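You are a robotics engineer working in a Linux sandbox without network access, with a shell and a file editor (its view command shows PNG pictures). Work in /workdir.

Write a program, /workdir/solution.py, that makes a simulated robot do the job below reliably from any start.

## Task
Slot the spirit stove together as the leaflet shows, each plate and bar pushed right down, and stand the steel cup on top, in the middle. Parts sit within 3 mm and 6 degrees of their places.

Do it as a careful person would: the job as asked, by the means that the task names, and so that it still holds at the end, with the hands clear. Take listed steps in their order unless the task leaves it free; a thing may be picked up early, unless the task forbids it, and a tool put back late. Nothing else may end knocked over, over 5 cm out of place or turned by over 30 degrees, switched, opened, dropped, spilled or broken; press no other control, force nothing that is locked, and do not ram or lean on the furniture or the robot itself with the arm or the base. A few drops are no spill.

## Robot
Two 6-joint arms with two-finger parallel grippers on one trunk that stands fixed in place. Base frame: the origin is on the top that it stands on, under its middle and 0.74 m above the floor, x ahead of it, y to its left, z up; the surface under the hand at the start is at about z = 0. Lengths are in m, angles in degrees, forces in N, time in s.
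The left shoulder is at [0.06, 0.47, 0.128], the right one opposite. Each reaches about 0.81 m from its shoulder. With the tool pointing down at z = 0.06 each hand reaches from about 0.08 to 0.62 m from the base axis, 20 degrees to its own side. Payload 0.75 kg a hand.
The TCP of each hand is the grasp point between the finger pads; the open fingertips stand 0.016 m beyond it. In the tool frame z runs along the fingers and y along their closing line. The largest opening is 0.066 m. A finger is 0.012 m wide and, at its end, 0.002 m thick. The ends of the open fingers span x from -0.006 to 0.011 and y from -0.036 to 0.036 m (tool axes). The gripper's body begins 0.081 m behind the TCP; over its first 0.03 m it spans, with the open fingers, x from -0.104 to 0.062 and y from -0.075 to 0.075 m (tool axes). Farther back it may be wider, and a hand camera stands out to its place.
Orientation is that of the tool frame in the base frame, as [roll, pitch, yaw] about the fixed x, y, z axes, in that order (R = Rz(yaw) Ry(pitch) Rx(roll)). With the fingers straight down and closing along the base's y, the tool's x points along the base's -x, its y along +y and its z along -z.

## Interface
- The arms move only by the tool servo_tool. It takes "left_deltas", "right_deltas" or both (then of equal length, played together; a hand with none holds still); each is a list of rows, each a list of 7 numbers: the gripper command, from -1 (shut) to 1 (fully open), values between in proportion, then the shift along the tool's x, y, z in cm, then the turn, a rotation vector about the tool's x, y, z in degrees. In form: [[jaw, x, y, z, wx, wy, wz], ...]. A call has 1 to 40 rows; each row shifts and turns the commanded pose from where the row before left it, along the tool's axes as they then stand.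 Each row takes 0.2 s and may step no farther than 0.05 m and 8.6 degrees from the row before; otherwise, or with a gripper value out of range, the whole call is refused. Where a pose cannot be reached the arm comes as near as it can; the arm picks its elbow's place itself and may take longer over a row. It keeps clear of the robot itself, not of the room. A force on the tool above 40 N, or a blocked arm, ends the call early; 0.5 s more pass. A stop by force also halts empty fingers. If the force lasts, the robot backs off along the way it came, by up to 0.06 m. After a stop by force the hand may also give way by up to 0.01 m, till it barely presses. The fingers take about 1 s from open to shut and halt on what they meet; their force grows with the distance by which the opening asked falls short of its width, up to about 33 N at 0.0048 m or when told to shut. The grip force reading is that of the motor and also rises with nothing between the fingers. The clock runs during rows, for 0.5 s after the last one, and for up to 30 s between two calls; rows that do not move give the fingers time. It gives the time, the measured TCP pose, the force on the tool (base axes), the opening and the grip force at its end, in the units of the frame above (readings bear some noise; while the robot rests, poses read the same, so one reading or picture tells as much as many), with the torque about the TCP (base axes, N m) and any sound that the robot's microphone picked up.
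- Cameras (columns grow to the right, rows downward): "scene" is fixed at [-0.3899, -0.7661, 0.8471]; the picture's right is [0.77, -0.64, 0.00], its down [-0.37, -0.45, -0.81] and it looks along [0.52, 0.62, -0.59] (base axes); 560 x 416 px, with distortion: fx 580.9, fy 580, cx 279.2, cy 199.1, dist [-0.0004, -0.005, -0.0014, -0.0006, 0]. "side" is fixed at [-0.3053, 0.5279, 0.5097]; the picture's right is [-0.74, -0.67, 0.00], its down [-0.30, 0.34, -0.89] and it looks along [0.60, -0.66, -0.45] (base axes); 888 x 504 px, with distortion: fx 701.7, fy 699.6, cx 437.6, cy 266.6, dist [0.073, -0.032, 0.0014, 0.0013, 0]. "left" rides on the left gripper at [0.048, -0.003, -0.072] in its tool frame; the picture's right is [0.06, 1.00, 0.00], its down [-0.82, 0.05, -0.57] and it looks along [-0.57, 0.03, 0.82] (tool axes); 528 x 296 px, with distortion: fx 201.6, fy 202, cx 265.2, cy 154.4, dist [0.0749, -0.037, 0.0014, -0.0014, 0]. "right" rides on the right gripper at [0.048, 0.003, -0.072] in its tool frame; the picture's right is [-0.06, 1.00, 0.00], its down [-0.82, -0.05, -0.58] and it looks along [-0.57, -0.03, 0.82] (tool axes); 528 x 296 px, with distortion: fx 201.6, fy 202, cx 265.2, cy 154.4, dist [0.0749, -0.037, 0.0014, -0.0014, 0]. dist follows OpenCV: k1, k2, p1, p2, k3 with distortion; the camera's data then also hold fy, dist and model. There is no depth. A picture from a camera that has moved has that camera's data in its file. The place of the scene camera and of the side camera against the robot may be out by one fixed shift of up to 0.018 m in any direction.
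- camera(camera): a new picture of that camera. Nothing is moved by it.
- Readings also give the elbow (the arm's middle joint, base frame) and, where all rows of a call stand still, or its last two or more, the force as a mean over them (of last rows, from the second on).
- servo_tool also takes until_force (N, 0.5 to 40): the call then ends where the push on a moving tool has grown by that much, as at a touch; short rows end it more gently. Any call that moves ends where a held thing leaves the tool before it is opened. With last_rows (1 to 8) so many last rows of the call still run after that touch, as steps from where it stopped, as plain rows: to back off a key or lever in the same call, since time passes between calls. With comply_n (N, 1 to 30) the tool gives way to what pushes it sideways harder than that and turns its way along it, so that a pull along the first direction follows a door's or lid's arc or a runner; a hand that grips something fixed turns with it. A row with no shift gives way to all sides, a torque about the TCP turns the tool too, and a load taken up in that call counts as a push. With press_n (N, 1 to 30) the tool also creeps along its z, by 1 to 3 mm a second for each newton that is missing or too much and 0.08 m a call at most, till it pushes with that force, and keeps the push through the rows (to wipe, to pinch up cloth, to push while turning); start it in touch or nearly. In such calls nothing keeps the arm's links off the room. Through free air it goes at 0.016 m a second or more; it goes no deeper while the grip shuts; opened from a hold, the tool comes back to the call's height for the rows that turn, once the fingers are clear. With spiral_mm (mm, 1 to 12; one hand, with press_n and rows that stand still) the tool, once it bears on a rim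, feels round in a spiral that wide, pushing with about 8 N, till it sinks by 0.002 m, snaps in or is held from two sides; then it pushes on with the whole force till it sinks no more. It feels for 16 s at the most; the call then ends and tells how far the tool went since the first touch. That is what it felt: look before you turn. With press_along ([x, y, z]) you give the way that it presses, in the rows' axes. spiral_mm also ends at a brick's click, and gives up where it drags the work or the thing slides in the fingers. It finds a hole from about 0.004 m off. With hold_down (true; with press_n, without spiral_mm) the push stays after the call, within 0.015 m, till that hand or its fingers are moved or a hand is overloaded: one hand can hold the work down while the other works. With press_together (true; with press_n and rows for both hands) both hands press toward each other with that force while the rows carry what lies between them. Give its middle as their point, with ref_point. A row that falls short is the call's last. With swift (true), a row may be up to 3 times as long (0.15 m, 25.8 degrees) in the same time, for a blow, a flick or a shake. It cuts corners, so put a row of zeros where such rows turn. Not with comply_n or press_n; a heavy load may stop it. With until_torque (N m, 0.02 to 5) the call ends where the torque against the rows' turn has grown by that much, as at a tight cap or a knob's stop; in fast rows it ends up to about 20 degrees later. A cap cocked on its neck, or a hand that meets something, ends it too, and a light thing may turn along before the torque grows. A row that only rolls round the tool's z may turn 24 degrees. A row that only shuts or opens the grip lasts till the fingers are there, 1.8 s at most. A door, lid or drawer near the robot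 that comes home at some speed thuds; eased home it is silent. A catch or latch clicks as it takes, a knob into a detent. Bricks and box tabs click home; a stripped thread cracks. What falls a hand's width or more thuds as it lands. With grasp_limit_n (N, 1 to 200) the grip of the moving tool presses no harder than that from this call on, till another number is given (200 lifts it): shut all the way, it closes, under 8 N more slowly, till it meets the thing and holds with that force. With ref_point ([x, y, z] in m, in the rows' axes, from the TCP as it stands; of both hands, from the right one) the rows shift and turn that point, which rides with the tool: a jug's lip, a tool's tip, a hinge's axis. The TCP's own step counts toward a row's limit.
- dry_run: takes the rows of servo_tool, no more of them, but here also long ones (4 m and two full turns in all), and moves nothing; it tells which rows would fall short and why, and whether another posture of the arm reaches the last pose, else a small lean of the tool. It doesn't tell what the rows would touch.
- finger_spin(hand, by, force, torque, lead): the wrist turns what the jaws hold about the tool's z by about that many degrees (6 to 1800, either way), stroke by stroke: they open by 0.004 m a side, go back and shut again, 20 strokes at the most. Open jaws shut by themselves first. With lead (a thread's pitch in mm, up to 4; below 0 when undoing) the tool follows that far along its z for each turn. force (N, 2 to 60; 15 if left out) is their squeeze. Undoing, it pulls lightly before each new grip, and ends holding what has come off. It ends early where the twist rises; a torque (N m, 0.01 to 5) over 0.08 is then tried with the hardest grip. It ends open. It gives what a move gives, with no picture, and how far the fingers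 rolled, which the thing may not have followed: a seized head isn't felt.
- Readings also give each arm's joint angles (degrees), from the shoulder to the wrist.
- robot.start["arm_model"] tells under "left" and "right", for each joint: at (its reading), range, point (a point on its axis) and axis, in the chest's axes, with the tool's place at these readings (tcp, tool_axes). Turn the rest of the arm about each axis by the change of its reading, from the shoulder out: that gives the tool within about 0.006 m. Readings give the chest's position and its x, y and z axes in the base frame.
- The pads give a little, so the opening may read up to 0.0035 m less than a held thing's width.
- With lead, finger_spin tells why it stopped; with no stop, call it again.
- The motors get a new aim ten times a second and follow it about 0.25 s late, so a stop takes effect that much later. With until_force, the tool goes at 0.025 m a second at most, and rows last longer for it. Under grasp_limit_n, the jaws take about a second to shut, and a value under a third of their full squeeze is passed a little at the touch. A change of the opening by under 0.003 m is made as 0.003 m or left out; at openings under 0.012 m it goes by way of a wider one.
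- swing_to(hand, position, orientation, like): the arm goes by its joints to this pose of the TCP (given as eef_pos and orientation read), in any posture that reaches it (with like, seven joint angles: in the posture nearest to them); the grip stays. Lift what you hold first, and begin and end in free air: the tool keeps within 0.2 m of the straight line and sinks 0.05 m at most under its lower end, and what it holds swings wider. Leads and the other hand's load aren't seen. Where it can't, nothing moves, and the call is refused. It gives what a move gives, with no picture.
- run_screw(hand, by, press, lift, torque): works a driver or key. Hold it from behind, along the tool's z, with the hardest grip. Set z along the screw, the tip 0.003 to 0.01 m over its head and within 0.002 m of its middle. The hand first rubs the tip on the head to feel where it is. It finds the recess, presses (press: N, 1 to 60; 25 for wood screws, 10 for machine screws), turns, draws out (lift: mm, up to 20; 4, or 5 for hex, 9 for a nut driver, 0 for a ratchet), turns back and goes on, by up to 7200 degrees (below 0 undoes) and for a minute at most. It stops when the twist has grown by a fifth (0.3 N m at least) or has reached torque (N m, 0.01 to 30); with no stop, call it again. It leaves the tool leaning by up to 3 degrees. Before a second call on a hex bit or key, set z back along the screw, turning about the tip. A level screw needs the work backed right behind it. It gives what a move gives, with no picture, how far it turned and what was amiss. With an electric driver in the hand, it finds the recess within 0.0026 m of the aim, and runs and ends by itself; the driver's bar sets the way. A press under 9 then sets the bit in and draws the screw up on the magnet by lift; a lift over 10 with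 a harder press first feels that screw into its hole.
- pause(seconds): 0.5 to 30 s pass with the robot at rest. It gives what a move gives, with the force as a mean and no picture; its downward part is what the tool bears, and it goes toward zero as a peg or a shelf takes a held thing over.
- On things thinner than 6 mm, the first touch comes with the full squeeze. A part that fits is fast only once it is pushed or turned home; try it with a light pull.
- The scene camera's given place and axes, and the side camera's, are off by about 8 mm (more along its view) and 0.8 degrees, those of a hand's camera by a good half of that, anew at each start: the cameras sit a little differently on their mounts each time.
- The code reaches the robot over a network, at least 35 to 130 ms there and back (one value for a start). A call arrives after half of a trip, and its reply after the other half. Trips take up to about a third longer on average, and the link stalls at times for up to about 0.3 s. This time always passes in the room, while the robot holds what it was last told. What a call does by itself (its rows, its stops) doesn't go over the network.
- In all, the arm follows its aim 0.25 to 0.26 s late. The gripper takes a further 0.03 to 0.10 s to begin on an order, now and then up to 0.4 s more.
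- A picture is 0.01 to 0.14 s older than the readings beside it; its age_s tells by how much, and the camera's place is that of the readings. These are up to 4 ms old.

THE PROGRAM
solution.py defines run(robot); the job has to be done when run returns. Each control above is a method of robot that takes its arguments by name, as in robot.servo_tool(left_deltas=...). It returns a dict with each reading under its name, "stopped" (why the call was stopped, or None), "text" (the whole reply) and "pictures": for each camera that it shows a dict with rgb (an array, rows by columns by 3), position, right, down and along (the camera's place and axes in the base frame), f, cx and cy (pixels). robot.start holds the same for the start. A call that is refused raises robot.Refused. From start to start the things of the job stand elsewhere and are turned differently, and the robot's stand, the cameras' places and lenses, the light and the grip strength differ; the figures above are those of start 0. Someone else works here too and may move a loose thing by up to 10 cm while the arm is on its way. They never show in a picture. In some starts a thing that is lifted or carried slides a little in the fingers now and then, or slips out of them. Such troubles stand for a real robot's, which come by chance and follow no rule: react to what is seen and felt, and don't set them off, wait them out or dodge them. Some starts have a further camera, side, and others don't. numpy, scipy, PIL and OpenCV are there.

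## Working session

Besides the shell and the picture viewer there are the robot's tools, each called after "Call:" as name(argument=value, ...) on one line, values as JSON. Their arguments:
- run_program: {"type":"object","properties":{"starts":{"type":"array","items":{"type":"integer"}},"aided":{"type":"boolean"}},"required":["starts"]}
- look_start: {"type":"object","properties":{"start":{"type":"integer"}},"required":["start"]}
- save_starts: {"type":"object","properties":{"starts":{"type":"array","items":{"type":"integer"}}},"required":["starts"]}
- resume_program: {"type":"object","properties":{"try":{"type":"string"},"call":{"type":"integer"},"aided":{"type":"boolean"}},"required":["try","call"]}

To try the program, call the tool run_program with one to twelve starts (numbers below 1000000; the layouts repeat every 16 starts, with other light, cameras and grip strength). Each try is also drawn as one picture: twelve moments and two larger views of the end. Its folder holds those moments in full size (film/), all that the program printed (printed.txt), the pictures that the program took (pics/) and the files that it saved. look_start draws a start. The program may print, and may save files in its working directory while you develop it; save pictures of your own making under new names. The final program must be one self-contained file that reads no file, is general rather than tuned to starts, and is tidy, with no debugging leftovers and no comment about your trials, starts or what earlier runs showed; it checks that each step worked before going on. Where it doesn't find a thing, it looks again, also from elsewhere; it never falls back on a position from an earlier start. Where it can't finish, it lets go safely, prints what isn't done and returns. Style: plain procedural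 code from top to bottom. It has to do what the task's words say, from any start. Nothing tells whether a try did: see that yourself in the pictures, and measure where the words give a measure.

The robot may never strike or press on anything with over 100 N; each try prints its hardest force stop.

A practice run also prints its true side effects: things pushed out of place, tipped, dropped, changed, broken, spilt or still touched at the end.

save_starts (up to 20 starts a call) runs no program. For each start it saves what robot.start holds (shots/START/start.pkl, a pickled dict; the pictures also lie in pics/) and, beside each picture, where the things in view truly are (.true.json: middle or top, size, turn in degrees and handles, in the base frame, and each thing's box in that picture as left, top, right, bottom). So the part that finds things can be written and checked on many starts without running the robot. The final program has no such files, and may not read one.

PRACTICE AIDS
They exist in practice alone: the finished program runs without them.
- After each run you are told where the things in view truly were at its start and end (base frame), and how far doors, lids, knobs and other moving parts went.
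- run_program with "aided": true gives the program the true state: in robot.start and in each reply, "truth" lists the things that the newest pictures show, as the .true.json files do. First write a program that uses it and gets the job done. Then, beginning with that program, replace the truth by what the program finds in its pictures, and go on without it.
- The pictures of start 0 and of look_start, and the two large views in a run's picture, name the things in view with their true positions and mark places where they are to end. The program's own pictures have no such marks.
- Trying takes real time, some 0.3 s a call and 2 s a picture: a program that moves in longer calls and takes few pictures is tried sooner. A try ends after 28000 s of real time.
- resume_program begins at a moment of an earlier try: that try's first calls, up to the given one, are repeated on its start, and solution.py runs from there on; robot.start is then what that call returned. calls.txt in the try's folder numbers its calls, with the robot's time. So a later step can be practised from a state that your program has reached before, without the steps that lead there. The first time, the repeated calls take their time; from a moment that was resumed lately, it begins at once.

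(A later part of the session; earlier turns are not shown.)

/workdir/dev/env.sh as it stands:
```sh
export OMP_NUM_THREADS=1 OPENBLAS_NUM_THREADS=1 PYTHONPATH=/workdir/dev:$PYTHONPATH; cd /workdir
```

```bash
cd /workdir; . dev/env.sh; grep -v "   fit " runs/030_start49/log.txt | cut -c1-200 | sed -n 10,140p
```

```text
 24   29.9   travel right q [ 51.   13.2  58.9  -4.8 104.1  49.7] at [ 338.7 -150.7  297.8] err [-1.3 -0.7 -2.2]
 26   30.9 > survey
 26   30.9 detect pan True [308.7 135.9  -7.8]
 26   30.9 detect first rack True [244.  353.8  28. ]
 26   30.9 detect second rack True [ 284.1 -100.5  168.4]
 26   30.9 detect burner True [400.8 346.1   0. ]
 26   30.9 detect flame ring True [458.6 124.4   0. ]
 26   30.9 detect cup True [457.1  -8.1   0. ]
 26   30.9 > go_and_watch pan 55
 29   45.2 > go_and_watch pan 35
 32   50.5 detect pan True [300.5  88.6 175.4]
 32   50.5 > go_and_watch second rack 60
 35   57.1 > go_and_watch cup 70
 39   66.7   travel right q [ 10. -32. 108.   0.  95.   0.] at [ 272.1 -427.1  296.1] err [-3.4 -2.1  1.2]
 39   66.7 > go_and_watch pan 55
 42   72.2 > go_and_watch pan 35
 45   77.9 > go_and_watch first rack 60
 48   83.4 settled [array([-0.5,  0.2, -0.4,  2.8, -0.2, -0.7,  0. ,  0. , -0. ,  0. , -0.4,  0. ]), array([-0.8, -0.2, -0.2,  2.7, -1.6,  0.4,  0. ,  0. ,  0. ,  0.4, -0.5,  0. ])] [array([310.2,  78
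 48   83.4 settled [array([-0.5,  0.4, -0.4,  2.8, -0.2, -0.7,  0. ,  0. , -0. ,  0. , -0.3,  0. ]), array([-0.8, -0.2, -0.2,  2.7, -1.7,  0.4,  0. ,  0. ,  0. ,  0.3, -0.5,  0. ])] [array([310.6,  78
 48   83.4 plan burner cost 0.0 left [ 0.  0. 16.] z[ 0.  0. -1.] span 56 skew 0
 48   83.4 > take left burner
 49  117.2   travel left q [-19.2   5.9 106.4  -2.7  68.   -4.9] at [410.2 345.  103.3] err [ 1.3 -0.1 -3.1]
 52  119.8     steer left z 75.4 err [0.2 0.1 1.4] rot [-0.2 -0.   0.7] Fz 7.1 w 65.9
 55  122.4     nudge left [  0.3  -0.  -10.7] got [  0.7  -0.8 -10.8] rot [ 0.   0.2 -1.2] z 65.3 Fz 5.8 w 65.9
 56  123.4     nudge left [-0.2  0.4 -7.9] got [-0.2  0.1 -8.3] rot [-0.1 -0.1 -0.2] z 57.0 Fz 5.8 w 65.9
 57  124.6     nudge left [ -0.1   0.4 -14.6] got [ -0.2   0.1 -14.8] rot [0.1 0.1 0.1] z 42.2 Fz 7.0 w 65.9
 58  125.7     nudge left [  0.    0.3 -10.8] got [ -0.3  -0.  -10.6] rot [-0.   0.1  0. ] z 31.6 Fz 6.3 w 65.9
 59  127.2   jaws left 0 -> 54.4
 60  128.0     steer left z 35.9 err [-1.4  0.6 -1.5] rot [ 0.   0.1 -0.1] Fz -8.7 w 54.4
 61  129.1     steer left z 45.9 err [-0.9  0.8 -1.5] rot [0.3 0.5 0. ] Fz -10.5 w 54.4
 62  130.7     steer left z 80.9 err [-0.2  0.5 -1.1] rot [0.1 0.1 0.2] Fz -10.3 w 54.4
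 62  130.7 plan burner cost 0.0 left [-0.1  0.  15.5] z[-0.  0. -1.] span 56 skew 0
 62  130.7 > set_down left burner pan
 63  133.8   travel left q [-56.8  24.3  82.   -2.8  74.   -4.8] at [314.3  76.   93.5] err [1.5 0.8 1.3]
 64  134.8     steer left z 74.0 err [ 0.4 -2.   1.6] rot [-0.3  0.1  0.2] Fz 4.4 w 54.4
 64  134.8 > go_and_watch burner
 70  144.7     nudge left [ 0.3  0.6 -8.4] got [ 0.5 -0.9 -6.2] rot [-0.3 -0.1 -0.2] z 66.0 Fz 5.3 w 54.4 miss [-0.2  0.1 -0.2  1.4 -0.8 29.1]
 75  149.7     nudge left [-0.2 -0.1 -8. ] got [ 1.1 -0.3 -7.1] rot [-0.4 -0.5 -0.2] z 57.8 Fz 5.1 w 54.4 miss [ 0.1 -0.4 -0.3  1.9  0.7 20.9]
 80  154.5     nudge left [-0.5 -0.1 -6. ] got [ 0.3 -0.2 -5.3] rot [-0.2 -0.1 -0. ] z 51.6 Fz 4.8 w 54.4 miss [ 0.1 -0.4 -0.3  1.5  0.9 14.6]
 80  154.5 > push_home left burner pan
 81  155.4     nudge left [-0.7  0.3 -3. ] got [-1.5  0.  -3.1] rot [0.  0.4 0.2] z 48.5 Fz 4.2 w 54.4 miss [-0.2 -0.1 -0.1  0.3 -0.5 11.6]
 82  156.2     nudge left [ 0.   0.3 -3. ] got [-0.  -0.2 -2.9] rot [ 0.1  0.1 -0. ] z 45.6 Fz 5.5 w 54.4 miss [-0.2  0.  -0.1  0.4 -0.6  8.7]
 83  157.0     nudge left [ 0.1  0.4 -3. ] got [ 0.2  0.1 -3.3] rot [-0.   0.   0.1] z 42.2 Fz 5.1 w 54.4 miss [-0.2  0.  -0.   0.5 -0.5  5.4]
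 84  157.9     nudge left [ 0.   0.3 -3. ] got [-0.4  0.7 -2.7] rot [-0.  0. -0.] z 39.5 Fz 5.9 w 54.4 miss [-0.2  0.  -0.  -0.4 -0.4  2.6]
 85  158.7     nudge left [ 0.2  0.  -3. ] got [ 0.1 -0.3 -2.6] rot [-0.1 -0.1 -0. ] z 36.9 Fz 8.6 w 54.4 miss [-0.2 -0.1 -0.1 -0.  -0.5  0. ]
 86  159.5     nudge left [0.  0.  1.2] got [0. 0. 0.] rot [ 0. -0. -0.] z 36.9 Fz 6.7 w 54.4 miss [-0.2 -0.1 -0.1 -0.  -0.5  0. ]
 90  162.3   offset burner [0.5 0.3]
 91  165.1   jaws left 66 -> 65.9
 92  165.9     steer left z 41.8 err [-0.3  1.8 -4.7] rot [ 0.5  0.1 -0.2] Fz -2.9 w 65.9
 93  167.1     steer left z 51.8 err [-0.4 -0.6 -1.4] rot [0.  0.2 0.3] Fz -8.7 w 65.9
 94  168.9     steer left z 96.8 err [ 0.4  1.8 -0.3] rot [ 0.1 -0.3  0. ] Fz -8.9 w 65.9
 98  171.9 SET burner [-0.1  0.5  0.1 -0.3 -0.2 -0.1]
 98  171.9 plan flame ring cost 1.4 left [0.  0.  6.9] z[ 0.5  0.  -0.9] span 51 skew 0
 98  171.9 > take left flame ring
 99  175.3   travel left q [-43.9  18.2  95.9  10.6  40.3 -26. ] at [446.4 128.6  95.2] err [-2.4 -1.   0.8]
102  178.1     steer left z 53.5 err [-1.2 -1.1  2.6] rot [-0.4 -0.1  0.1] Fz 5.4 w 65.9
105  180.8     nudge left [  0.7   1.3 -12.4] got [  2.6   1.7 -12.2] rot [ 0.5 -0.   0.6] z 43.7 Fz 4.0 w 65.9
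106  181.8     nudge left [-1.2 -0.4 -8.2] got [ 1.5 -1.4 -6.2] rot [-0.2 -0.1  0. ] z 37.6 Fz 5.9 w 65.9
107  182.8     nudge left [ -2.1   0.5 -10.7] got [ -1.8   0.2 -10.6] rot [-0.2  0.1 -0.2] z 27.0 Fz 6.3 w 65.9
108  183.7     nudge left [-1.   0.4 -4.6] got [-1.2 -0.1 -5.1] rot [-0.3  0.3 -0.4] z 21.9 Fz 5.6 w 65.9
109  185.2   jaws left 0 -> 49.3
110  186.2     steer left z 26.0 err [-0.9  1.4 -4.4] rot [0.6 0.6 0.2] Fz -7.7 w 49.3
111  187.2     steer left z 36.0 err [-0.9 -0.1 -3.6] rot [ 0.1  0.1 -0.3] Fz -9.5 w 49.3
112  188.9     steer left z 71.0 err [-2.2  0.7 -0.4] rot [-0.3  0.2 -0.1] Fz -9.6 w 49.3
112  188.9 plan flame ring cost 0.1 left [0.4 0.  5.5] z[ 0.5  0.  -0.9] span 51 skew 0
112  188.9 > set_down left flame ring pan
113  191.0   travel left q [-62.1   8.  107.1  15.6  41.3 -36.5] at [312.1  80.1 116.6] err [ 4.7 -0.1  3.4]
114  192.0     steer left z 95.0 err [-1.7 -0.   4.8] rot [-0.2 -0.2 -0.3] Fz 6.7 w 49.3
114  192.0 > go_and_watch flame ring
120  199.2     nudge left [  1.3  -1.2 -11.5] got [ 1.1 -3.  -9.4] rot [-0.1  0.  -0.4] z 87.5 Fz 6.1 w 49.3 miss [ 0.2 -0.7 -0.3  0.9 -1.7 30.1]
125  204.3     nudge left [-0.3  1.4 -6.4] got [ 0.1  1.  -5.3] rot [-0.3  0.2  0.2] z 80.0 Fz 6.4 w 49.3 miss [ 0.6 -0.8 -0.3  0.9 -0.9 22.1]
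130  209.2     nudge left [ 0.3 -0.2 -6.2] got [ 0.1 -1.3 -5.1] rot [-0.4  0.3  0.3] z 73.9 Fz 6.2 w 49.3 miss [ 0.3 -0.6  0.2  0.8 -1.6 16.2]
130  209.2 > push_home left flame ring pan
131  210.1     nudge left [ 0.1  0.8 -3. ] got [ 0.4  0.3 -2.9] rot [ 0.   0.  -0.1] z 70.9 Fz 6.1 w 49.3 miss [ 0.3 -0.6  0.   1.  -1.1 13.2]
132  210.9     nudge left [-0.1  0.8 -3. ] got [ 0.3  1.5 -2. ] rot [0.  0.5 0.1] z 69.0 Fz 5.6 w 49.3 miss [ 0.  -0.2  0.1  0.2  0.2 11.2]
133  211.8     nudge left [-0.1  0.1 -3. ] got [-0.5  0.1 -4. ] rot [ 0.1  0.1 -0.1] z 65.0 Fz 6.0 w 49.3 miss [ 0.  -0.1 -0.  -0.2 -0.1  7.2]
134  212.6     nudge left [ 0.1 -0.  -3. ] got [-0.1 -0.2 -3. ] rot [-0.   0.  -0.1] z 62.0 Fz 7.1 w 49.3 miss [ 0.  -0.  -0.1 -0.1 -0.3  4.2]
135  213.4     nudge left [ 0.1  0.1 -3. ] got [ 0.   0.1 -3.5] rot [-0.  0. -0.] z 58.4 Fz 5.8 w 49.3 miss [ 0.  -0.  -0.2 -0.2 -0.3  0.6]
136  214.3     nudge left [ 0.1  0.1 -1.6] got [ 0.2 -0.  -0.8] rot [-0.  0. -0.] z 57.6 Fz 5.8 w 49.3 miss [ 0.  -0.  -0.2 -0.  -0.2 -0.2]
137  215.1     nudge left [0. 0. 0.] got [ 0.2 -0.  -0. ] rot [-0.1 -0.1 -0.1] z 57.6 Fz 6.7 w 49.3 miss [ 0.  -0.1 -0.3  0.2 -0.1 -0.2]
141  218.1   offset flame ring [ 0.4 -0.1]
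142  220.2   jaws left 66 -> 65.9
143  221.2     steer left z 62.6 err [-2.   1.1 -5. ] rot [0.7 0.9 0.1] Fz -8.8 w 65.9
144  222.2     steer left z 72.6 err [1.5 0.7 1.3] rot [-0.2 -0.7  0.1] Fz -9.1 w 65.9
145  223.9     steer left z 117.6 err [-0.9  0.1 -0.8] rot [-0.1  0.3 -0.2] Fz -8.9 w 65.9
149  226.9 SET flame ring [ 0.5 -0.9 -0.1  0.2  0.3 -0.2]
149  226.9 plan first side plate cost 0.3 left [ 0.  0. 57.] z[ 0.  0. -1.] span 3 skew 0
149  226.9 plan second side plate cost 0.6 right [ 0.   0.  57.8] z[ 0.2  0.  -1. ] span 3 skew 0
149  226.9 plan first side plate cost 0.3 left [ 0.  0. 57.] z[ 0.  0. -1.] span 3 skew 0
149  226.9 plan second side plate cost 6.2 right [35.   0.  58.5] z[-0.4  0.  -0.9] span 3 skew 0 > left [-35.    0.   58.5] z[ 0.4 -0.  -0.9] span 3 skew 0
149  226.9 plan first side plate cost 0.3 left [ 0.  0. 57.] z[ 0.  0. -1.] span 3 skew 0
149  226.9 > take left first side plate
150  231.4   travel left q [-30.  -25.1 127.9  -3.   77.5 -58.2] at [249.9 354.3 162.2] err [-0.3 -1.8  2.6]
153  234.9     steer left z 125.7 err [ 0.5  1.6 -1.7] rot [-0.1  0.2  0.2] Fz 7.4 w 26.0
156  237.9     nudge left [-0.2 -1.9 -7.7] got [ 0.6 -2.1 -7.7] rot [-0.1 -0.  -0.2] z 115.6 Fz 7.8 w 26.0
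157  239.0     nudge left [-0.4  0.1 -7.9] got [-0.3 -0.6 -8.1] rot [ 0.3 -0.2 -0.5] z 107.5 Fz 7.2 w 26.0
158  240.3     nudge left [ -0.3   0.4 -13.3] got [ -0.1   0.1 -13.3] rot [-0.1 -0.1  0.2] z 94.3 Fz 7.8 w 26.0
159  241.3     nudge left [-0.3  0.4 -9.6] got [ -0.3   0.4 -10.1] rot [0.1 0.7 0.4] z 84.2 Fz 7.1 w 26.0
160  242.4   jaws left 0 -> 2.7
161  243.2     steer left z 89.0 err [-1.7  1.2 -0.9] rot [-0.2 -0.2  0. ] Fz -10.5 w 2.7
162  244.3     steer left z 99.0 err [-0.6  0.6  0.4] rot [0.1 0.1 0.1] Fz -10.9 w 2.7
163  245.7     steer left z 134.0 err [0.4 0.2 0.2] rot [0.1 0.2 0.1] Fz -10.6 w 2.7
163  245.7 plan first side plate cost 0.1 left [-0.2  0.  56.3] z[-0.  0. -1.] span 3 skew 0
163  245.7 > set_down left first side plate pan
165  252.2   travel left q [-51.2  13.6  88.4  -3.1  78.7 -44.1] at [318.4 137.6 137.8] err [-2.2  0.  -4. ]
166  253.2     steer left z 123.8 err [ 0.7 -2.5  1.2] rot [ 0.2 -0.1 -0.4] Fz 5.8 w 2.7
166  253.2 > go_and_watch first side plate
172  262.6     nudge left [-0.6  1.6 -7.9] got [ 0.   0.6 -4.8] rot [-0.3 -0.1  0.4] z 116.4 Fz 5.8 w 2.7 miss [-0.2 -0.3 -0.4  0.9 -1.3 39.1]
177  267.4     nudge left [ 0.1  0.6 -9.1] got [ 1.2 -0.  -7.3] rot [-0.  -0.1  0.1] z 108.2 Fz 5.8 w 2.7 miss [-0.4 -0.2 -0.2  1.7 -1.1 30.8]
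182  272.1     nudge left [-0.6  0.1 -7. ] got [ 0.1  0.1 -6.3] rot [-0.1 -0.1 -0.1] z 100.9 Fz 5.0 w 2.7 miss [-0.5 -0.2 -0.1  1.5 -0.5 23.6]
182  272.1 > push_home left first side plate pan
183  272.9     nudge left [-0.7  0.3 -3. ] got [-0.4  0.4 -2.8] rot [-0.   0.   0.1] z 98.1 Fz 6.2 w 2.7 miss [-0.5 -0.2 -0.   1.1 -0.2 20.8]
184  273.7     nudge left [-0.5  0.2 -3. ] got [-0.5 -0.  -3.5] rot [ 0.6 -0.1 -0. ] z 94.6 Fz 5.0 w 2.7 miss [ 0.1 -0.2 -0.   0.6  0.4 17.4]
185  274.5     nudge left [-0.4 -0.1 -3. ] got [ 0.1 -0.5 -2.9] rot [-0.  0. -0.] z 91.7 Fz 6.3 w 2.7 miss [ 0.1 -0.2 -0.1  0.7 -0.1 14.5]
186  275.4     nudge left [-0.4  0.1 -3. ] got [-0.1  0.2 -2.5] rot [-0.  -0.1 -0. ] z 89.2 Fz 4.8 w 2.7 miss [ 0.1 -0.3 -0.1  0.7  0.1 12. ]
187  276.2     nudge left [-0.4  0.  -3. ] got [-0.7 -0.1 -2.7] rot [0.1 0.5 0.2] z 86.6 Fz 5.5 w 2.7 miss [ 0.1  0.2  0.1 -0.6 -0.1  9.3]
188  277.0     nudge left [ 0.2  0.  -3. ] got [ 0.2 -0.3 -3.9] rot [-0.1 -0.1 -0. ] z 82.6 Fz 5.6 w 2.7 miss [-0.   0.1  0.1 -0.3 -0.5  5.4]
189  277.9     nudge left [ 0.2  0.2 -3. ] got [-0.1  0.6 -2.9] rot [-0.  -0.1  0.1] z 79.8 Fz 6.3 w 2.7 miss [-0.1 -0.   0.1 -0.4  0.   2.5]
190  278.7     nudge left [ 0.2  0.  -3. ] got [ 0.2 -0.2 -1.9] rot [-0.  0. -0.] z 77.8 Fz 7.0 w 2.7 miss [-0.1  0.   0.1 -0.2 -0.2  0.6]
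191  279.5     nudge left [ 0.1  0.1 -3. ] got [ 0.2 -0.4 -0.4] rot [-0.1  0.  -0.1] z 77.4 Fz 16.5 w 2.7 miss [-0.2  0.   0.   0.  -0.7  0.2]
192  280.4     nudge left [ 0.  0. -3.] got [ 0.1 -0.2  0.1] rot [-0.2 -0.2 -0. ] z 77.5 Fz 20.4 w 2.7 miss [-0.4 -0.2  0.   0.4 -1.1  0.3]
193  281.4     nudge left [0.  0.  6.4] got [0.  0.3 0. ] rot [ 0.1 -0.  -0. ] z 77.6 Fz 5.4 w 2.7 miss [-0.3 -0.2  0.   0.4 -0.7  0.3]
197  284.3   offset first side plate [0.6 0.6]
198  286.4   jaws left 26 -> 25.6
199  287.2     steer left z 81.3 err [-1.9  2.  -4.6] rot [0.7 0.5 0. ] Fz -4.0 w 25.6
200  288.2     steer left z 91.3 err [-1.2  1.2 -6.3] rot [0.6 0.4 0.1] Fz -9.6 w 25.6
201  290.0     steer left z 136.3 err [ 0.4 -0.3 -0.3] rot [ 0.1  0.1 -0. ] Fz -9.1 w 25.6
205  293.1 SET first side plate [-0.  -0.5 -0.8  0.9  0.4  0.3]
205  293.1 plan second side plate cost 0.6 right [ 0.   0.  57.8] z[ 0.2  0.  -1. ] span 3 skew 0
205  293.1 > take right second side plate
206  297.0   travel right q [ 63.5   5.3  97.5 -15.   76.2  78.1] at [ 274.4 -144.4  159.4] err [-0.4 -2.  -1. ]
```

View /workdir/runs/030_start49/film.png

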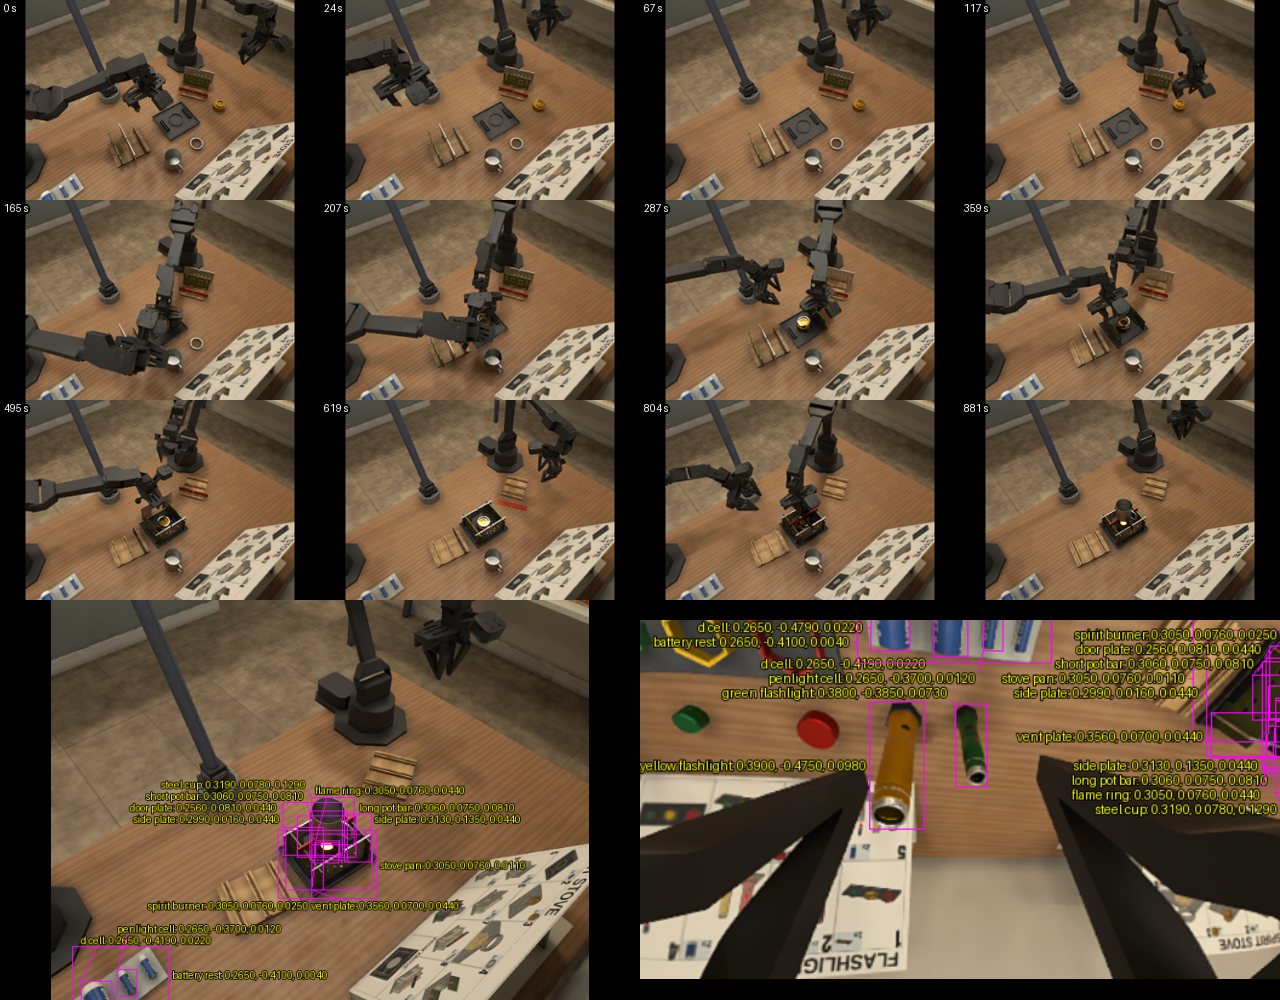

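```bash
cd /workdir; cat src/a_geometry.py src/b_belief.py
```

```text
"""Slots the spirit stove together and stands the cup on it.

The hand cameras find the things by colour and measure them by fitting edge models. A Kalman
filter joins these measurements into the places of the things and the errors of the two arms.
One hand carries each part while the other watches it go in. Lengths are in mm, angles in
radians, and poses are 4 x 4 matrices.
"""
import heapq
from operator import itemgetter

import cv2
import numpy as np
from numpy.linalg import inv, norm
from scipy.spatial.transform import Rotation

DEG = np.pi / 180
UP = np.array([0, 0, 1])
HANDS = ('left', 'right')
OTHER = {'left': 'right', 'right': 'left'}
BASES = ('pan', 'first rack', 'second rack')
LOOSE = BASES + ('burner', 'flame ring', 'cup')
ARMS = {}
THINGS = {}
STATE = {}
DICE = np.random.default_rng(0)
RATING = itemgetter(0)


# ---------------------------------------------------------------- poses

def pose(x=0, y=0, z=0, yaw=0, pitch=0):
    c, s, cp, sp = np.cos(yaw), np.sin(yaw), np.cos(pitch), np.sin(pitch)
    return np.array([[c * cp, -s, c * sp, x], [s * cp, c, s * sp, y], [-sp, 0, cp, z], [0, 0, 0, 1]])


def displaced(twist):
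    """The pose for a rotation vector followed by a shift, six numbers in all."""
    T = pose(*twist[3:])
    T[:3, :3] = Rotation.from_rotvec(twist[:3]).as_matrix()
    return T


def rolled(degrees):
    return displaced([degrees * DEG, 0, 0, 0, 0, 0])


def raised(T, height):
    return pose(z=height) @ T


def tipped_down(direction, slant):
    """The least turn that brings a direction within so many degrees of straight down."""
    axis = np.cross(direction, -UP)
    angle = max(np.arccos(-direction[2] / norm(direction)) - slant * DEG, 0)
    return displaced(np.r_[axis / (norm(axis) + 1e-9) * angle, 0, 0, 0])


def yaw_of(T):
    return np.arctan2(T[1, 0], T[0, 0])


def twist_of(T):
    return np.r_[Rotation.from_matrix(T[:3, :3]).as_rotvec(), T[:3, 3]]


def adjoint(T):
    """Turns a small twist in the frame T into one in the frame that T is given in."""
    A = np.zeros((6, 6))
    A[:3, :3] = A[3:, 3:] = T[:3, :3]
    A[3:, :3] = np.cross(T[:3, 3], T[:3, :3].T).T
    return A


def about(T, cov):
    """A covariance given in the frame T, as one in the frame that T is given in."""
    return adjoint(T) @ cov @ adjoint(T).T


def moved(T, points):
    return points @ T[:3, :3].T + T[:3, 3]


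def spread(turn, shift):
    """Covariance of a twist from its deviations in degrees and mm."""
    return np.diag(np.r_[np.ones(3) * turn * DEG, np.ones(3) * shift] ** 2)


# ---------------------------------------------------------------- shapes

def grid(xs, ys, zs):
    return np.stack(np.meshgrid(xs, ys, zs), -1).reshape(-1, 3).astype(float)


def around(radius, z, count=40):
    a = np.arange(count) * 2 * np.pi / count
    return np.c_[radius * np.cos(a), radius * np.sin(a), np.full(count, z)]


def loop(points):
    return list(np.stack([points, np.roll(points, -1, 0)], 1))


def circles(*sizes):
    return [edge for radius, z in sizes for edge in loop(around(radius, z))]


def rectangle(x, y):
    return [(-x, -y), (x, -y), (x, y), (-x, y)]


def prism(outline, axis, low, high):
    a, b = (np.insert(np.array(outline, float), axis, end, 1) for end in (low, high))
    return loop(a) + loop(b) + list(np.stack([a, b], 1))


def make_shape(size, edges, boxes=(), tubes=(), marks=(), turns=2, grey=None):
    """A model: half length, half width and height; edges; solid boxes and tubes (inner and outer radius,
    foot, top); colour marks (colour, weight, points); in how many turns it looks alike; its grey part."""
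    return dict(size=np.array(size, float), edges=np.array(edges, float), tubes=tubes, marks=marks, turns=turns,
                boxes=np.sort(np.array(boxes, float).reshape(-1, 2, 3), 1), grey=grey)


def channels(places, half, foot, top):
    """Edges and boxes of the pairs of chamfered rails that a plate stands between."""
    edges, boxes = [], []
    for y in places:
        for s in (-1, 1):
            section = [(1.8, foot), (1.8, top - 2), (3.8, top), (6.9, top), (6.9, foot)]
            edges += prism([(y + s * a, z) for a, z in section], 0, -half, half)
            boxes += [[(-half, y + s * a, foot), (half, y + s * 6.9, z)] for a, z in section[1:3]]
    return edges, boxes


def pan_shape():
    edges, boxes = channels((-60, 60), 30, 6, 22)
    top = make_shape((0, 0, 0), [], boxes + [[(-71.15, -81.65, 13.7), (71.15, 81.65, 14.3)]])
    edges += prism(rectangle(71, 81.5), 2, 3.8, 14)
    edges += circles((32.8, 6), (32.8, 13), (30.8, 13), (28.7, 11), (28.7, 6))
    for inset, z in ((3, 14), (5, 12), (5, 6)):
        edges += loop(np.insert(rectangle(71 - inset, 81.5 - inset), 2, z, 1))
        for s in (-1, 1):
            boxes += [[(s * 71, -81.5, 4), (s * (71 - inset), 81.5, z)],
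                      [(-71, s * 81.5, 4), (71, s * (81.5 - inset), z)]]
    boxes += [[(-71, -81.5, 3.8), (71, 81.5, 6)]]
    along = np.linspace(-1, 1, 5)
    inside = np.r_[grid(along * 65, (-76, 76), 10), grid((-65, 65), along * 76, 10), grid((-40, 40), (-40, 0, 40), 10)]
    outside = np.r_[grid(along * 65, (-90, 90), 10), grid((-80, 80), along * 76, 10)]
    return make_shape((71, 81.5, 16), edges, boxes, [(30.8, 32.8, 5, 13), (28.7, 32.8, 5, 11)],
                      [('dark', 1, inside), ('dark', -1, outside)], grey=top)


def rack_shape():
    edges, boxes = channels((-50, 0, 50), 54.8, 12, 21)
    edges += prism(rectangle(54.8, 69.8), 2, 0, 12)
    return make_shape((55, 70, 21), edges, boxes + [[(-55, -70, 0), (55, 70, 12)]])


def plate_shape(half, height, colour, top, bottom, holes=()):
    """A plate 3 mm thick with chamfered cuts (middle, half width, depth) in its top and bottom."""
    def side(cuts):
        points = [(-half, 0)]
        for x, w, d in cuts:
            points += [(x - w - 2, 0), (x - w, 2), (x - w, d), (x + w, d), (x + w, 2), (x + w + 2, 0)]
        return points + [(half, 0)]

    outline = side(bottom) + [(x, height - z) for x, z in side(top)[::-1]]
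    edges = prism(outline, 1, -1.5, 1.5)
    edges += [e for x, z in holes for y in (-1.5, 1.5) for e in loop(around(4, y, 10)[:, [0, 2, 1]] + (x, 0, z))]
    xs = sorted({round(x, 2) for x, z in outline})
    boxes = []
        low, high = (np.interp((a + b) / 2, *zip(*side(cuts))) for cuts in (bottom, top))
        boxes.append([(max(a - 0.2, -half), -1.5, low), (min(b + 0.2, half), 1.5, height - high)])
    xs, zs = np.linspace(5 - half, half - 5, 8), (height - 2, height * 0.6)
    marks = [(colour, 1, grid(xs, 0, zs)), (colour, -0.4, grid((-half - 7, half + 7), 0, zs))]
    if colour == 'grey':
        marks = [(colour, 0.5, grid(xs, 0, height)), (colour, -0.25, grid(xs, (-9, 9), height))]
    if colour == 'dark':
        marks.append((colour, -0.5, grid(xs, (-15, 15), height / 2)))
    return make_shape((half, 1.5, height), edges, boxes, marks=marks)


def make_shapes():
    notch, cross = [(0, 2, 7)], [(0, 2, 13.7)]
    side = plate_shape(65, 76, 'green', [(-50, 2, 38.7), *notch, (50, 2, 38.7)], [],
                       [(x, z) for x in (-28, -14, 14, 28) for z in (32, 56)])
    return {
        'pan': pan_shape(), 'first rack': rack_shape(), 'second rack': rack_shape(),
        'first side plate': side, 'second side plate': side,
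        'vent plate': plate_shape(75, 76, 'grey', notch, [(-60, 2, 38.5), (60, 2, 38.5)],
                                  [(x, z) for x in range(-36, 37, 18) for z in (22, 40)]),
        'door plate': plate_shape(75, 76, 'grey', notch, [(-60, 2, 38.5), (0, 28, 42), (60, 2, 38.5)]),
        'long bar': plate_shape(72, 26, 'red', cross, [(-60, 2, 7), (60, 2, 7)]),
        'short bar': plate_shape(62, 26, 'dark', [], [(-50, 2, 7), *cross, (50, 2, 7)]),
        'burner': make_shape(
            (28, 28, 38), circles((28, 0), (28, 27.8), (26, 30), (21, 30), (21, 37), (19.8, 38), (14, 38)),
            tubes=[(0, 28, 0, 27.8), (0, 21, 30, 37), (0, 26, 27.8, 30), (0, 19.8, 37, 38)], turns=24,
            marks=[('gold', 1, np.r_[around(22, 30, 10), around(10, 30, 4)]), ('gold', -1, around(42, 20, 12))]),
        'flame ring': make_shape(
            (25.5, 25.5, 16), circles((25.5, 0), (25.5, 16), (22, 16), (22, 0)),
            tubes=[(22, 25.5, 0, 16)], turns=24,
            marks=[('grey', 1.5, around(23.7, 16, 24)), ('grey', -0.8, around(15, 16, 10)),
                   ('grey', -0.8, around(33, 16, 16))]),
        'cup': make_shape(
            (32, 32, 70), circles((31, 1), (30.5, 70), (30.5, 3)),
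            tubes=[(30.5, 32, 3, 70), (0, 31, 1, 3)], turns=24,
            marks=[('grey', 1, np.r_[around(28, 70, 16), around(12, 70, 4)]), ('grey', -1, around(38, 70, 16))]),
    }


def finger_edges(width):
    """The outline of the two fingertips that the hand's own camera sees, in the tool frame."""
    one = np.array([[(13.2, 9.7, -5.2), (9, 0.8, 15.6)], [(7, 0.03, 15.6), (-1, -0.1, 15.2)],
                    [(-1, -0.1, 15.2), (-10.4, 2.4, -11.2)]]) + (0, width / 2, 0)
    return np.r_[one, one * (1, -1, 1)]


def hand_shape(width):
    """Rough boxes round a gripper, for what it hides from the other hand's camera."""
    boxes = [[(-66, -78, -135), (64, 78, -78)], [(-106, -35, -150), (40, 35, -78)], [(-40, -40, -230), (40, 40, -130)]]
    for s in (-1, 1):
        for half, thick, z in ((9, 7, 17), (13, 13, 4), (18, 24, -12), (25, 40, -30)):
            boxes.append([(3 - half, s * (width / 2 - 1), -80), (3 + half, s * (width / 2 + thick), z)])
    return make_shape((0, 0, 0), [], boxes)


def hidden(shape, points, eye):
    """Which of the points the solid hides from the eye, all in the solid's frame."""
    d = eye - points
    d = np.where(np.abs(d) < 1e-6, 1e-6, d)
    a = (shape['boxes'][None, :, 0] + 0.15 - points[:, None]) / d[:, None]
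    b = (shape['boxes'][None, :, 1] - 0.15 - points[:, None]) / d[:, None]
    out = (np.maximum(np.minimum(a, b).max(2), 0) < np.minimum(np.maximum(a, b).min(2), 1)).any(1)
    for inner, outer, foot, top in shape['tubes']:
        a, b = (foot + 0.15 - points[:, 2]) / d[:, 2], (top - 0.15 - points[:, 2]) / d[:, 2]
        a, b = np.maximum(np.minimum(a, b), 0), np.minimum(np.maximum(a, b), 1)
        nearest = np.clip(-(points[:, :2] * d[:, :2]).sum(1) / (d[:, :2] ** 2).sum(1), a, b)
        at_a, at_b, least = (norm(points[:, :2] + t[:, None] * d[:, :2], axis=1) for t in (a, b, nearest))
        out |= (a < b) & (least < outer - 0.25) & (np.maximum(at_a, at_b) > inner + 0.15)
    return out


# ---------------------------------------------------------------- arms and what is known of them

AXES = (2, 1, 1, 2, 1, 2)
LEAST = np.array([-150, -98, 24, -110, 14, -167]) * DEG
MOST = np.array([150, 65, 168, 110, 121, 167]) * DEG


def arm_frames(hand, q):
    """The frames of waist, shoulder, elbow, forearm, wrist and tool for the joint angles q."""
    arm = ARMS[hand]
    upper, fore, tool = arm['lengths']
    frames = [pose(*arm['shoulder'], yaw=q[0])]
    for link in (pose(pitch=q[1] + arm['lean']), pose(z=upper, pitch=q[2] - arm['lean']),
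                 pose(z=fore, yaw=q[3]), pose(pitch=q[4]), pose(z=tool, yaw=q[5])):
        frames.append(frames[-1] @ link)
    return np.array(frames)


def arm_joints(hand, T):
    """Joint angles for a tool pose, elbow up; the arm comes out straight if it is too far."""
    arm = ARMS[hand]
    upper, fore, tool = arm['lengths']
    w = T[:3, 3] - tool * T[:3, 2] - arm['shoulder']
    bend = np.arccos(np.clip((w @ w - upper ** 2 - fore ** 2) / (2 * upper * fore), -1, 1))
    rise = np.arctan2(np.hypot(w[0], w[1]), w[2]) - np.arctan2(fore * np.sin(bend), upper + fore * np.cos(bend))
    waist = np.arctan2(w[1], w[0])
    R = pose(yaw=waist, pitch=rise + bend)[:3, :3].T @ T[:3, :3]
    return np.array([waist, rise - arm['lean'], bend + arm['lean'], np.arctan2(R[1, 2], R[0, 2]),
                     np.arccos(np.clip(R[2, 2], -1, 1)), np.arctan2(R[2, 1], -R[2, 0])])


def joint_screws(hand, q):
    """The twist of each joint, and the torque (N m) that the arm's weight puts on it."""
    frames = arm_frames(hand, q)
    axes, at = frames[range(6), :3, AXES], frames[:, :3, 3]
    lumps = np.array([at[2], at[3], 0.55 * at[3] + 0.45 * at[5]])
    levers = np.array([(lumps[first:] - at[j]).sum(0) for j, first in enumerate((0, 0, 1, 2, 2, 2))])
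    weight = 0.009 * (axes[:, 1] * levers[:, 0] - axes[:, 0] * levers[:, 1])
    return np.c_[axes, np.cross(at, axes)].T, weight


def joint_errors(hand, q):
    """How far the joints truly stand from their readings: a fixed offset and a sag."""
    error = ARMS[hand]['error']
    return error[:6] + error[6:] * joint_screws(hand, q)[1]


def readings_for(hand, T):
    """The joint readings at which the gripper truly has the pose T."""
    q = arm_joints(hand, T @ inv(THINGS[hand + ' gripper']['pose']))
    return q - joint_errors(hand, q)


def located(name, joints=None):
    """A thing's pose, and how it changes with the filter's numbers. Things ride on one another."""
    if name is None:
        return np.eye(4), np.zeros((6, len(STATE['cov'])))
    if name in HANDS:
        q = (joints or STATE['joints'])[name]
        screws, weight = joint_screws(name, q)
        change = located(None)[1]
        change[:, ARMS[name]['slot']] = np.c_[screws, screws * weight]
        return arm_frames(name, q + joint_errors(name, q))[-1], change
    thing = THINGS[name]
    T, change = located(thing['on'], joints)
    T = T @ thing['pose']
    change[:, thing['slot']] = adjoint(T)
    return T, change


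def where(name, joints=None):
    return located(name, joints)[0]


def middle_of(name):
    return moved(where(name), THINGS[name]['shape']['size'] * (0, 0, 0.5))


def holder_of(name):
    return next((hand for hand in HANDS if THINGS[name]['on'] == hand + ' gripper'), None)


def carried_by(name):
    return [other for other, thing in THINGS.items() if thing['on'] == name and thing['shape']]


def known(name):
    """Whether the thing, or what it rides on, has been found."""
    return name is None or name in HANDS or (THINGS[name]['pose'] is not None and known(THINGS[name]['on']))


def assign(name, on, T, cov):
    """Notes that a thing has the pose T on another, and forgets what was known of it before."""
    thing = THINGS[name]
    thing.update(on=on, pose=T)
    STATE['cov'][thing['slot']] = STATE['cov'][:, thing['slot']] = 0
    loosen(name, cov)


def reframe(name, turn):
    """Describes a thing in another of the frames in which it looks alike."""
    thing, carry = THINGS[name], adjoint(inv(turn))
    thing['pose'] = thing['pose'] @ turn
    STATE['cov'][thing['slot']] = carry @ STATE['cov'][thing['slot']]
    STATE['cov'][:, thing['slot']] = STATE['cov'][:, thing['slot']] @ carry.T


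def loosen(name, cov):
    slot = THINGS[name]['slot']
    STATE['cov'][slot, slot] += cov


def learn(change, pull, info):
    """Kalman update with a measurement of a twist, given in information form."""
    cov = STATE['cov']
    gain = cov @ change.T @ inv(np.eye(6) + info @ change @ cov @ change.T)
    cov = cov - gain @ info @ change @ cov
    STATE['cov'] = (cov + cov.T) / 2
    shift_belief(gain @ pull)


def shift_belief(step):
    for arm in ARMS.values():
        arm['error'] = arm['error'] + step[arm['slot']]
    for thing in THINGS.values():
        if thing['pose'] is not None:
            thing['pose'] = thing['pose'] @ displaced(step[thing['slot']])


def age_belief(joints):
    """What the arm model leaves unexplained at a gripper fades as the posture changes."""
    for hand, arm in ARMS.items():
        gripper = THINGS[hand + ' gripper']
        keep = 0.95 * np.exp(-norm(joints[hand] - arm['posture']) / (40 * DEG))
        arm['posture'] = joints[hand]
        gripper['pose'] = displaced(twist_of(gripper['pose']) * keep)
        STATE['cov'][gripper['slot']] *= keep
        STATE['cov'][:, gripper['slot']] *= keep
        loosen(hand + ' gripper', spread(0.2, 0.45) * (1 - keep ** 2))


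def read_pose(reply, hand):
    T = pose(*np.array(reply[hand + '_eef_pos']) * 1000)
    T[:3, :3] = Rotation.from_euler('xyz', reply[hand + '_orientation'], degrees=True).as_matrix()
    return T


def note(reply):
    """Keeps the readings of a reply."""
    STATE['joints'] = {hand: arm_joints(hand, read_pose(reply, hand)) for hand in HANDS}
    for hand, arm in ARMS.items():
        arm.update(width=reply[hand + '_width'] * 1000, push=reply[hand + '_force'][2])
    return reply


def set_up(robot):
    start = robot.start
    shapes = make_shapes()
    names = list(shapes) + [hand + part for hand in HANDS for part in (' gripper', ' camera')]
    STATE.update(robot=robot, cov=np.zeros((24 + 6 * len(names),) * 2), missing=[], upset=False, setbacks=0,
                 handle=np.zeros(120), extent=np.array([445, 330, 300]))
    for i, name in enumerate(names):
        THINGS[name] = dict(shape=shapes.get(name), on=None, pose=None, sides=[], astray=False,
                            slot=slice(24 + 6 * i, 30 + 6 * i))
    for i, hand in enumerate(HANDS):
        model = start['arm_model'][hand]
        chain = np.array([model['point'][1], model['point'][3], model['point'][5], model['tcp']]) * 1000
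        links = np.diff(chain, axis=0)
        outward = np.cross(model['axis'][1], (0, 0, 1))
        slot = slice(12 * i, 12 * i + 12)
        ARMS[hand] = dict(shoulder=chain[0] + np.array(start['chest position']) * 1000, lengths=norm(links, axis=1),
                          lean=np.arctan2(links[0] @ outward, links[0, 2]) - model['at'][1] * DEG, slot=slot,
                          error=np.zeros(12), way=np.zeros(6), lag=np.zeros(3), opening=66, posture=np.zeros(6),
                          setbacks=0)
        STATE['cov'][slot, slot] = np.diag((np.array([1, 1, 1, 2.2, 2.2, 2.2, 0, 0.2, 0.3, 1.5, 1.5, 0]) * DEG) ** 2)
        picture = start['pictures'][hand]
        u, _, v = np.linalg.svd(np.c_[picture['right'], picture['down'], picture['along']])
        camera = pose(*np.array(picture['position']) * 1000)
        camera[:3, :3] = u @ v
        assign(hand + ' gripper', hand, np.eye(4), spread(0.2, 0.45))
        mount = inv(read_pose(start, hand)) @ camera
        assign(hand + ' camera', hand + ' gripper', mount, spread(0.45, np.array([3, 3, 6])))
    for rack, parts in (('first rack', ('long bar', 'first side plate', 'vent plate')),
                        ('second rack', ('short bar', 'door plate', 'second side plate'))):
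        for part, y in zip(parts, (-50, 0, 50)):
            THINGS[part]['home'] = rack, pose(0, y, 12)
            assign(part, rack, pose(0, y, 12), spread(np.array([0.4, 0.1, 0.15]), np.array([0.7, 0.2, 0.1])))
    note(start)
```

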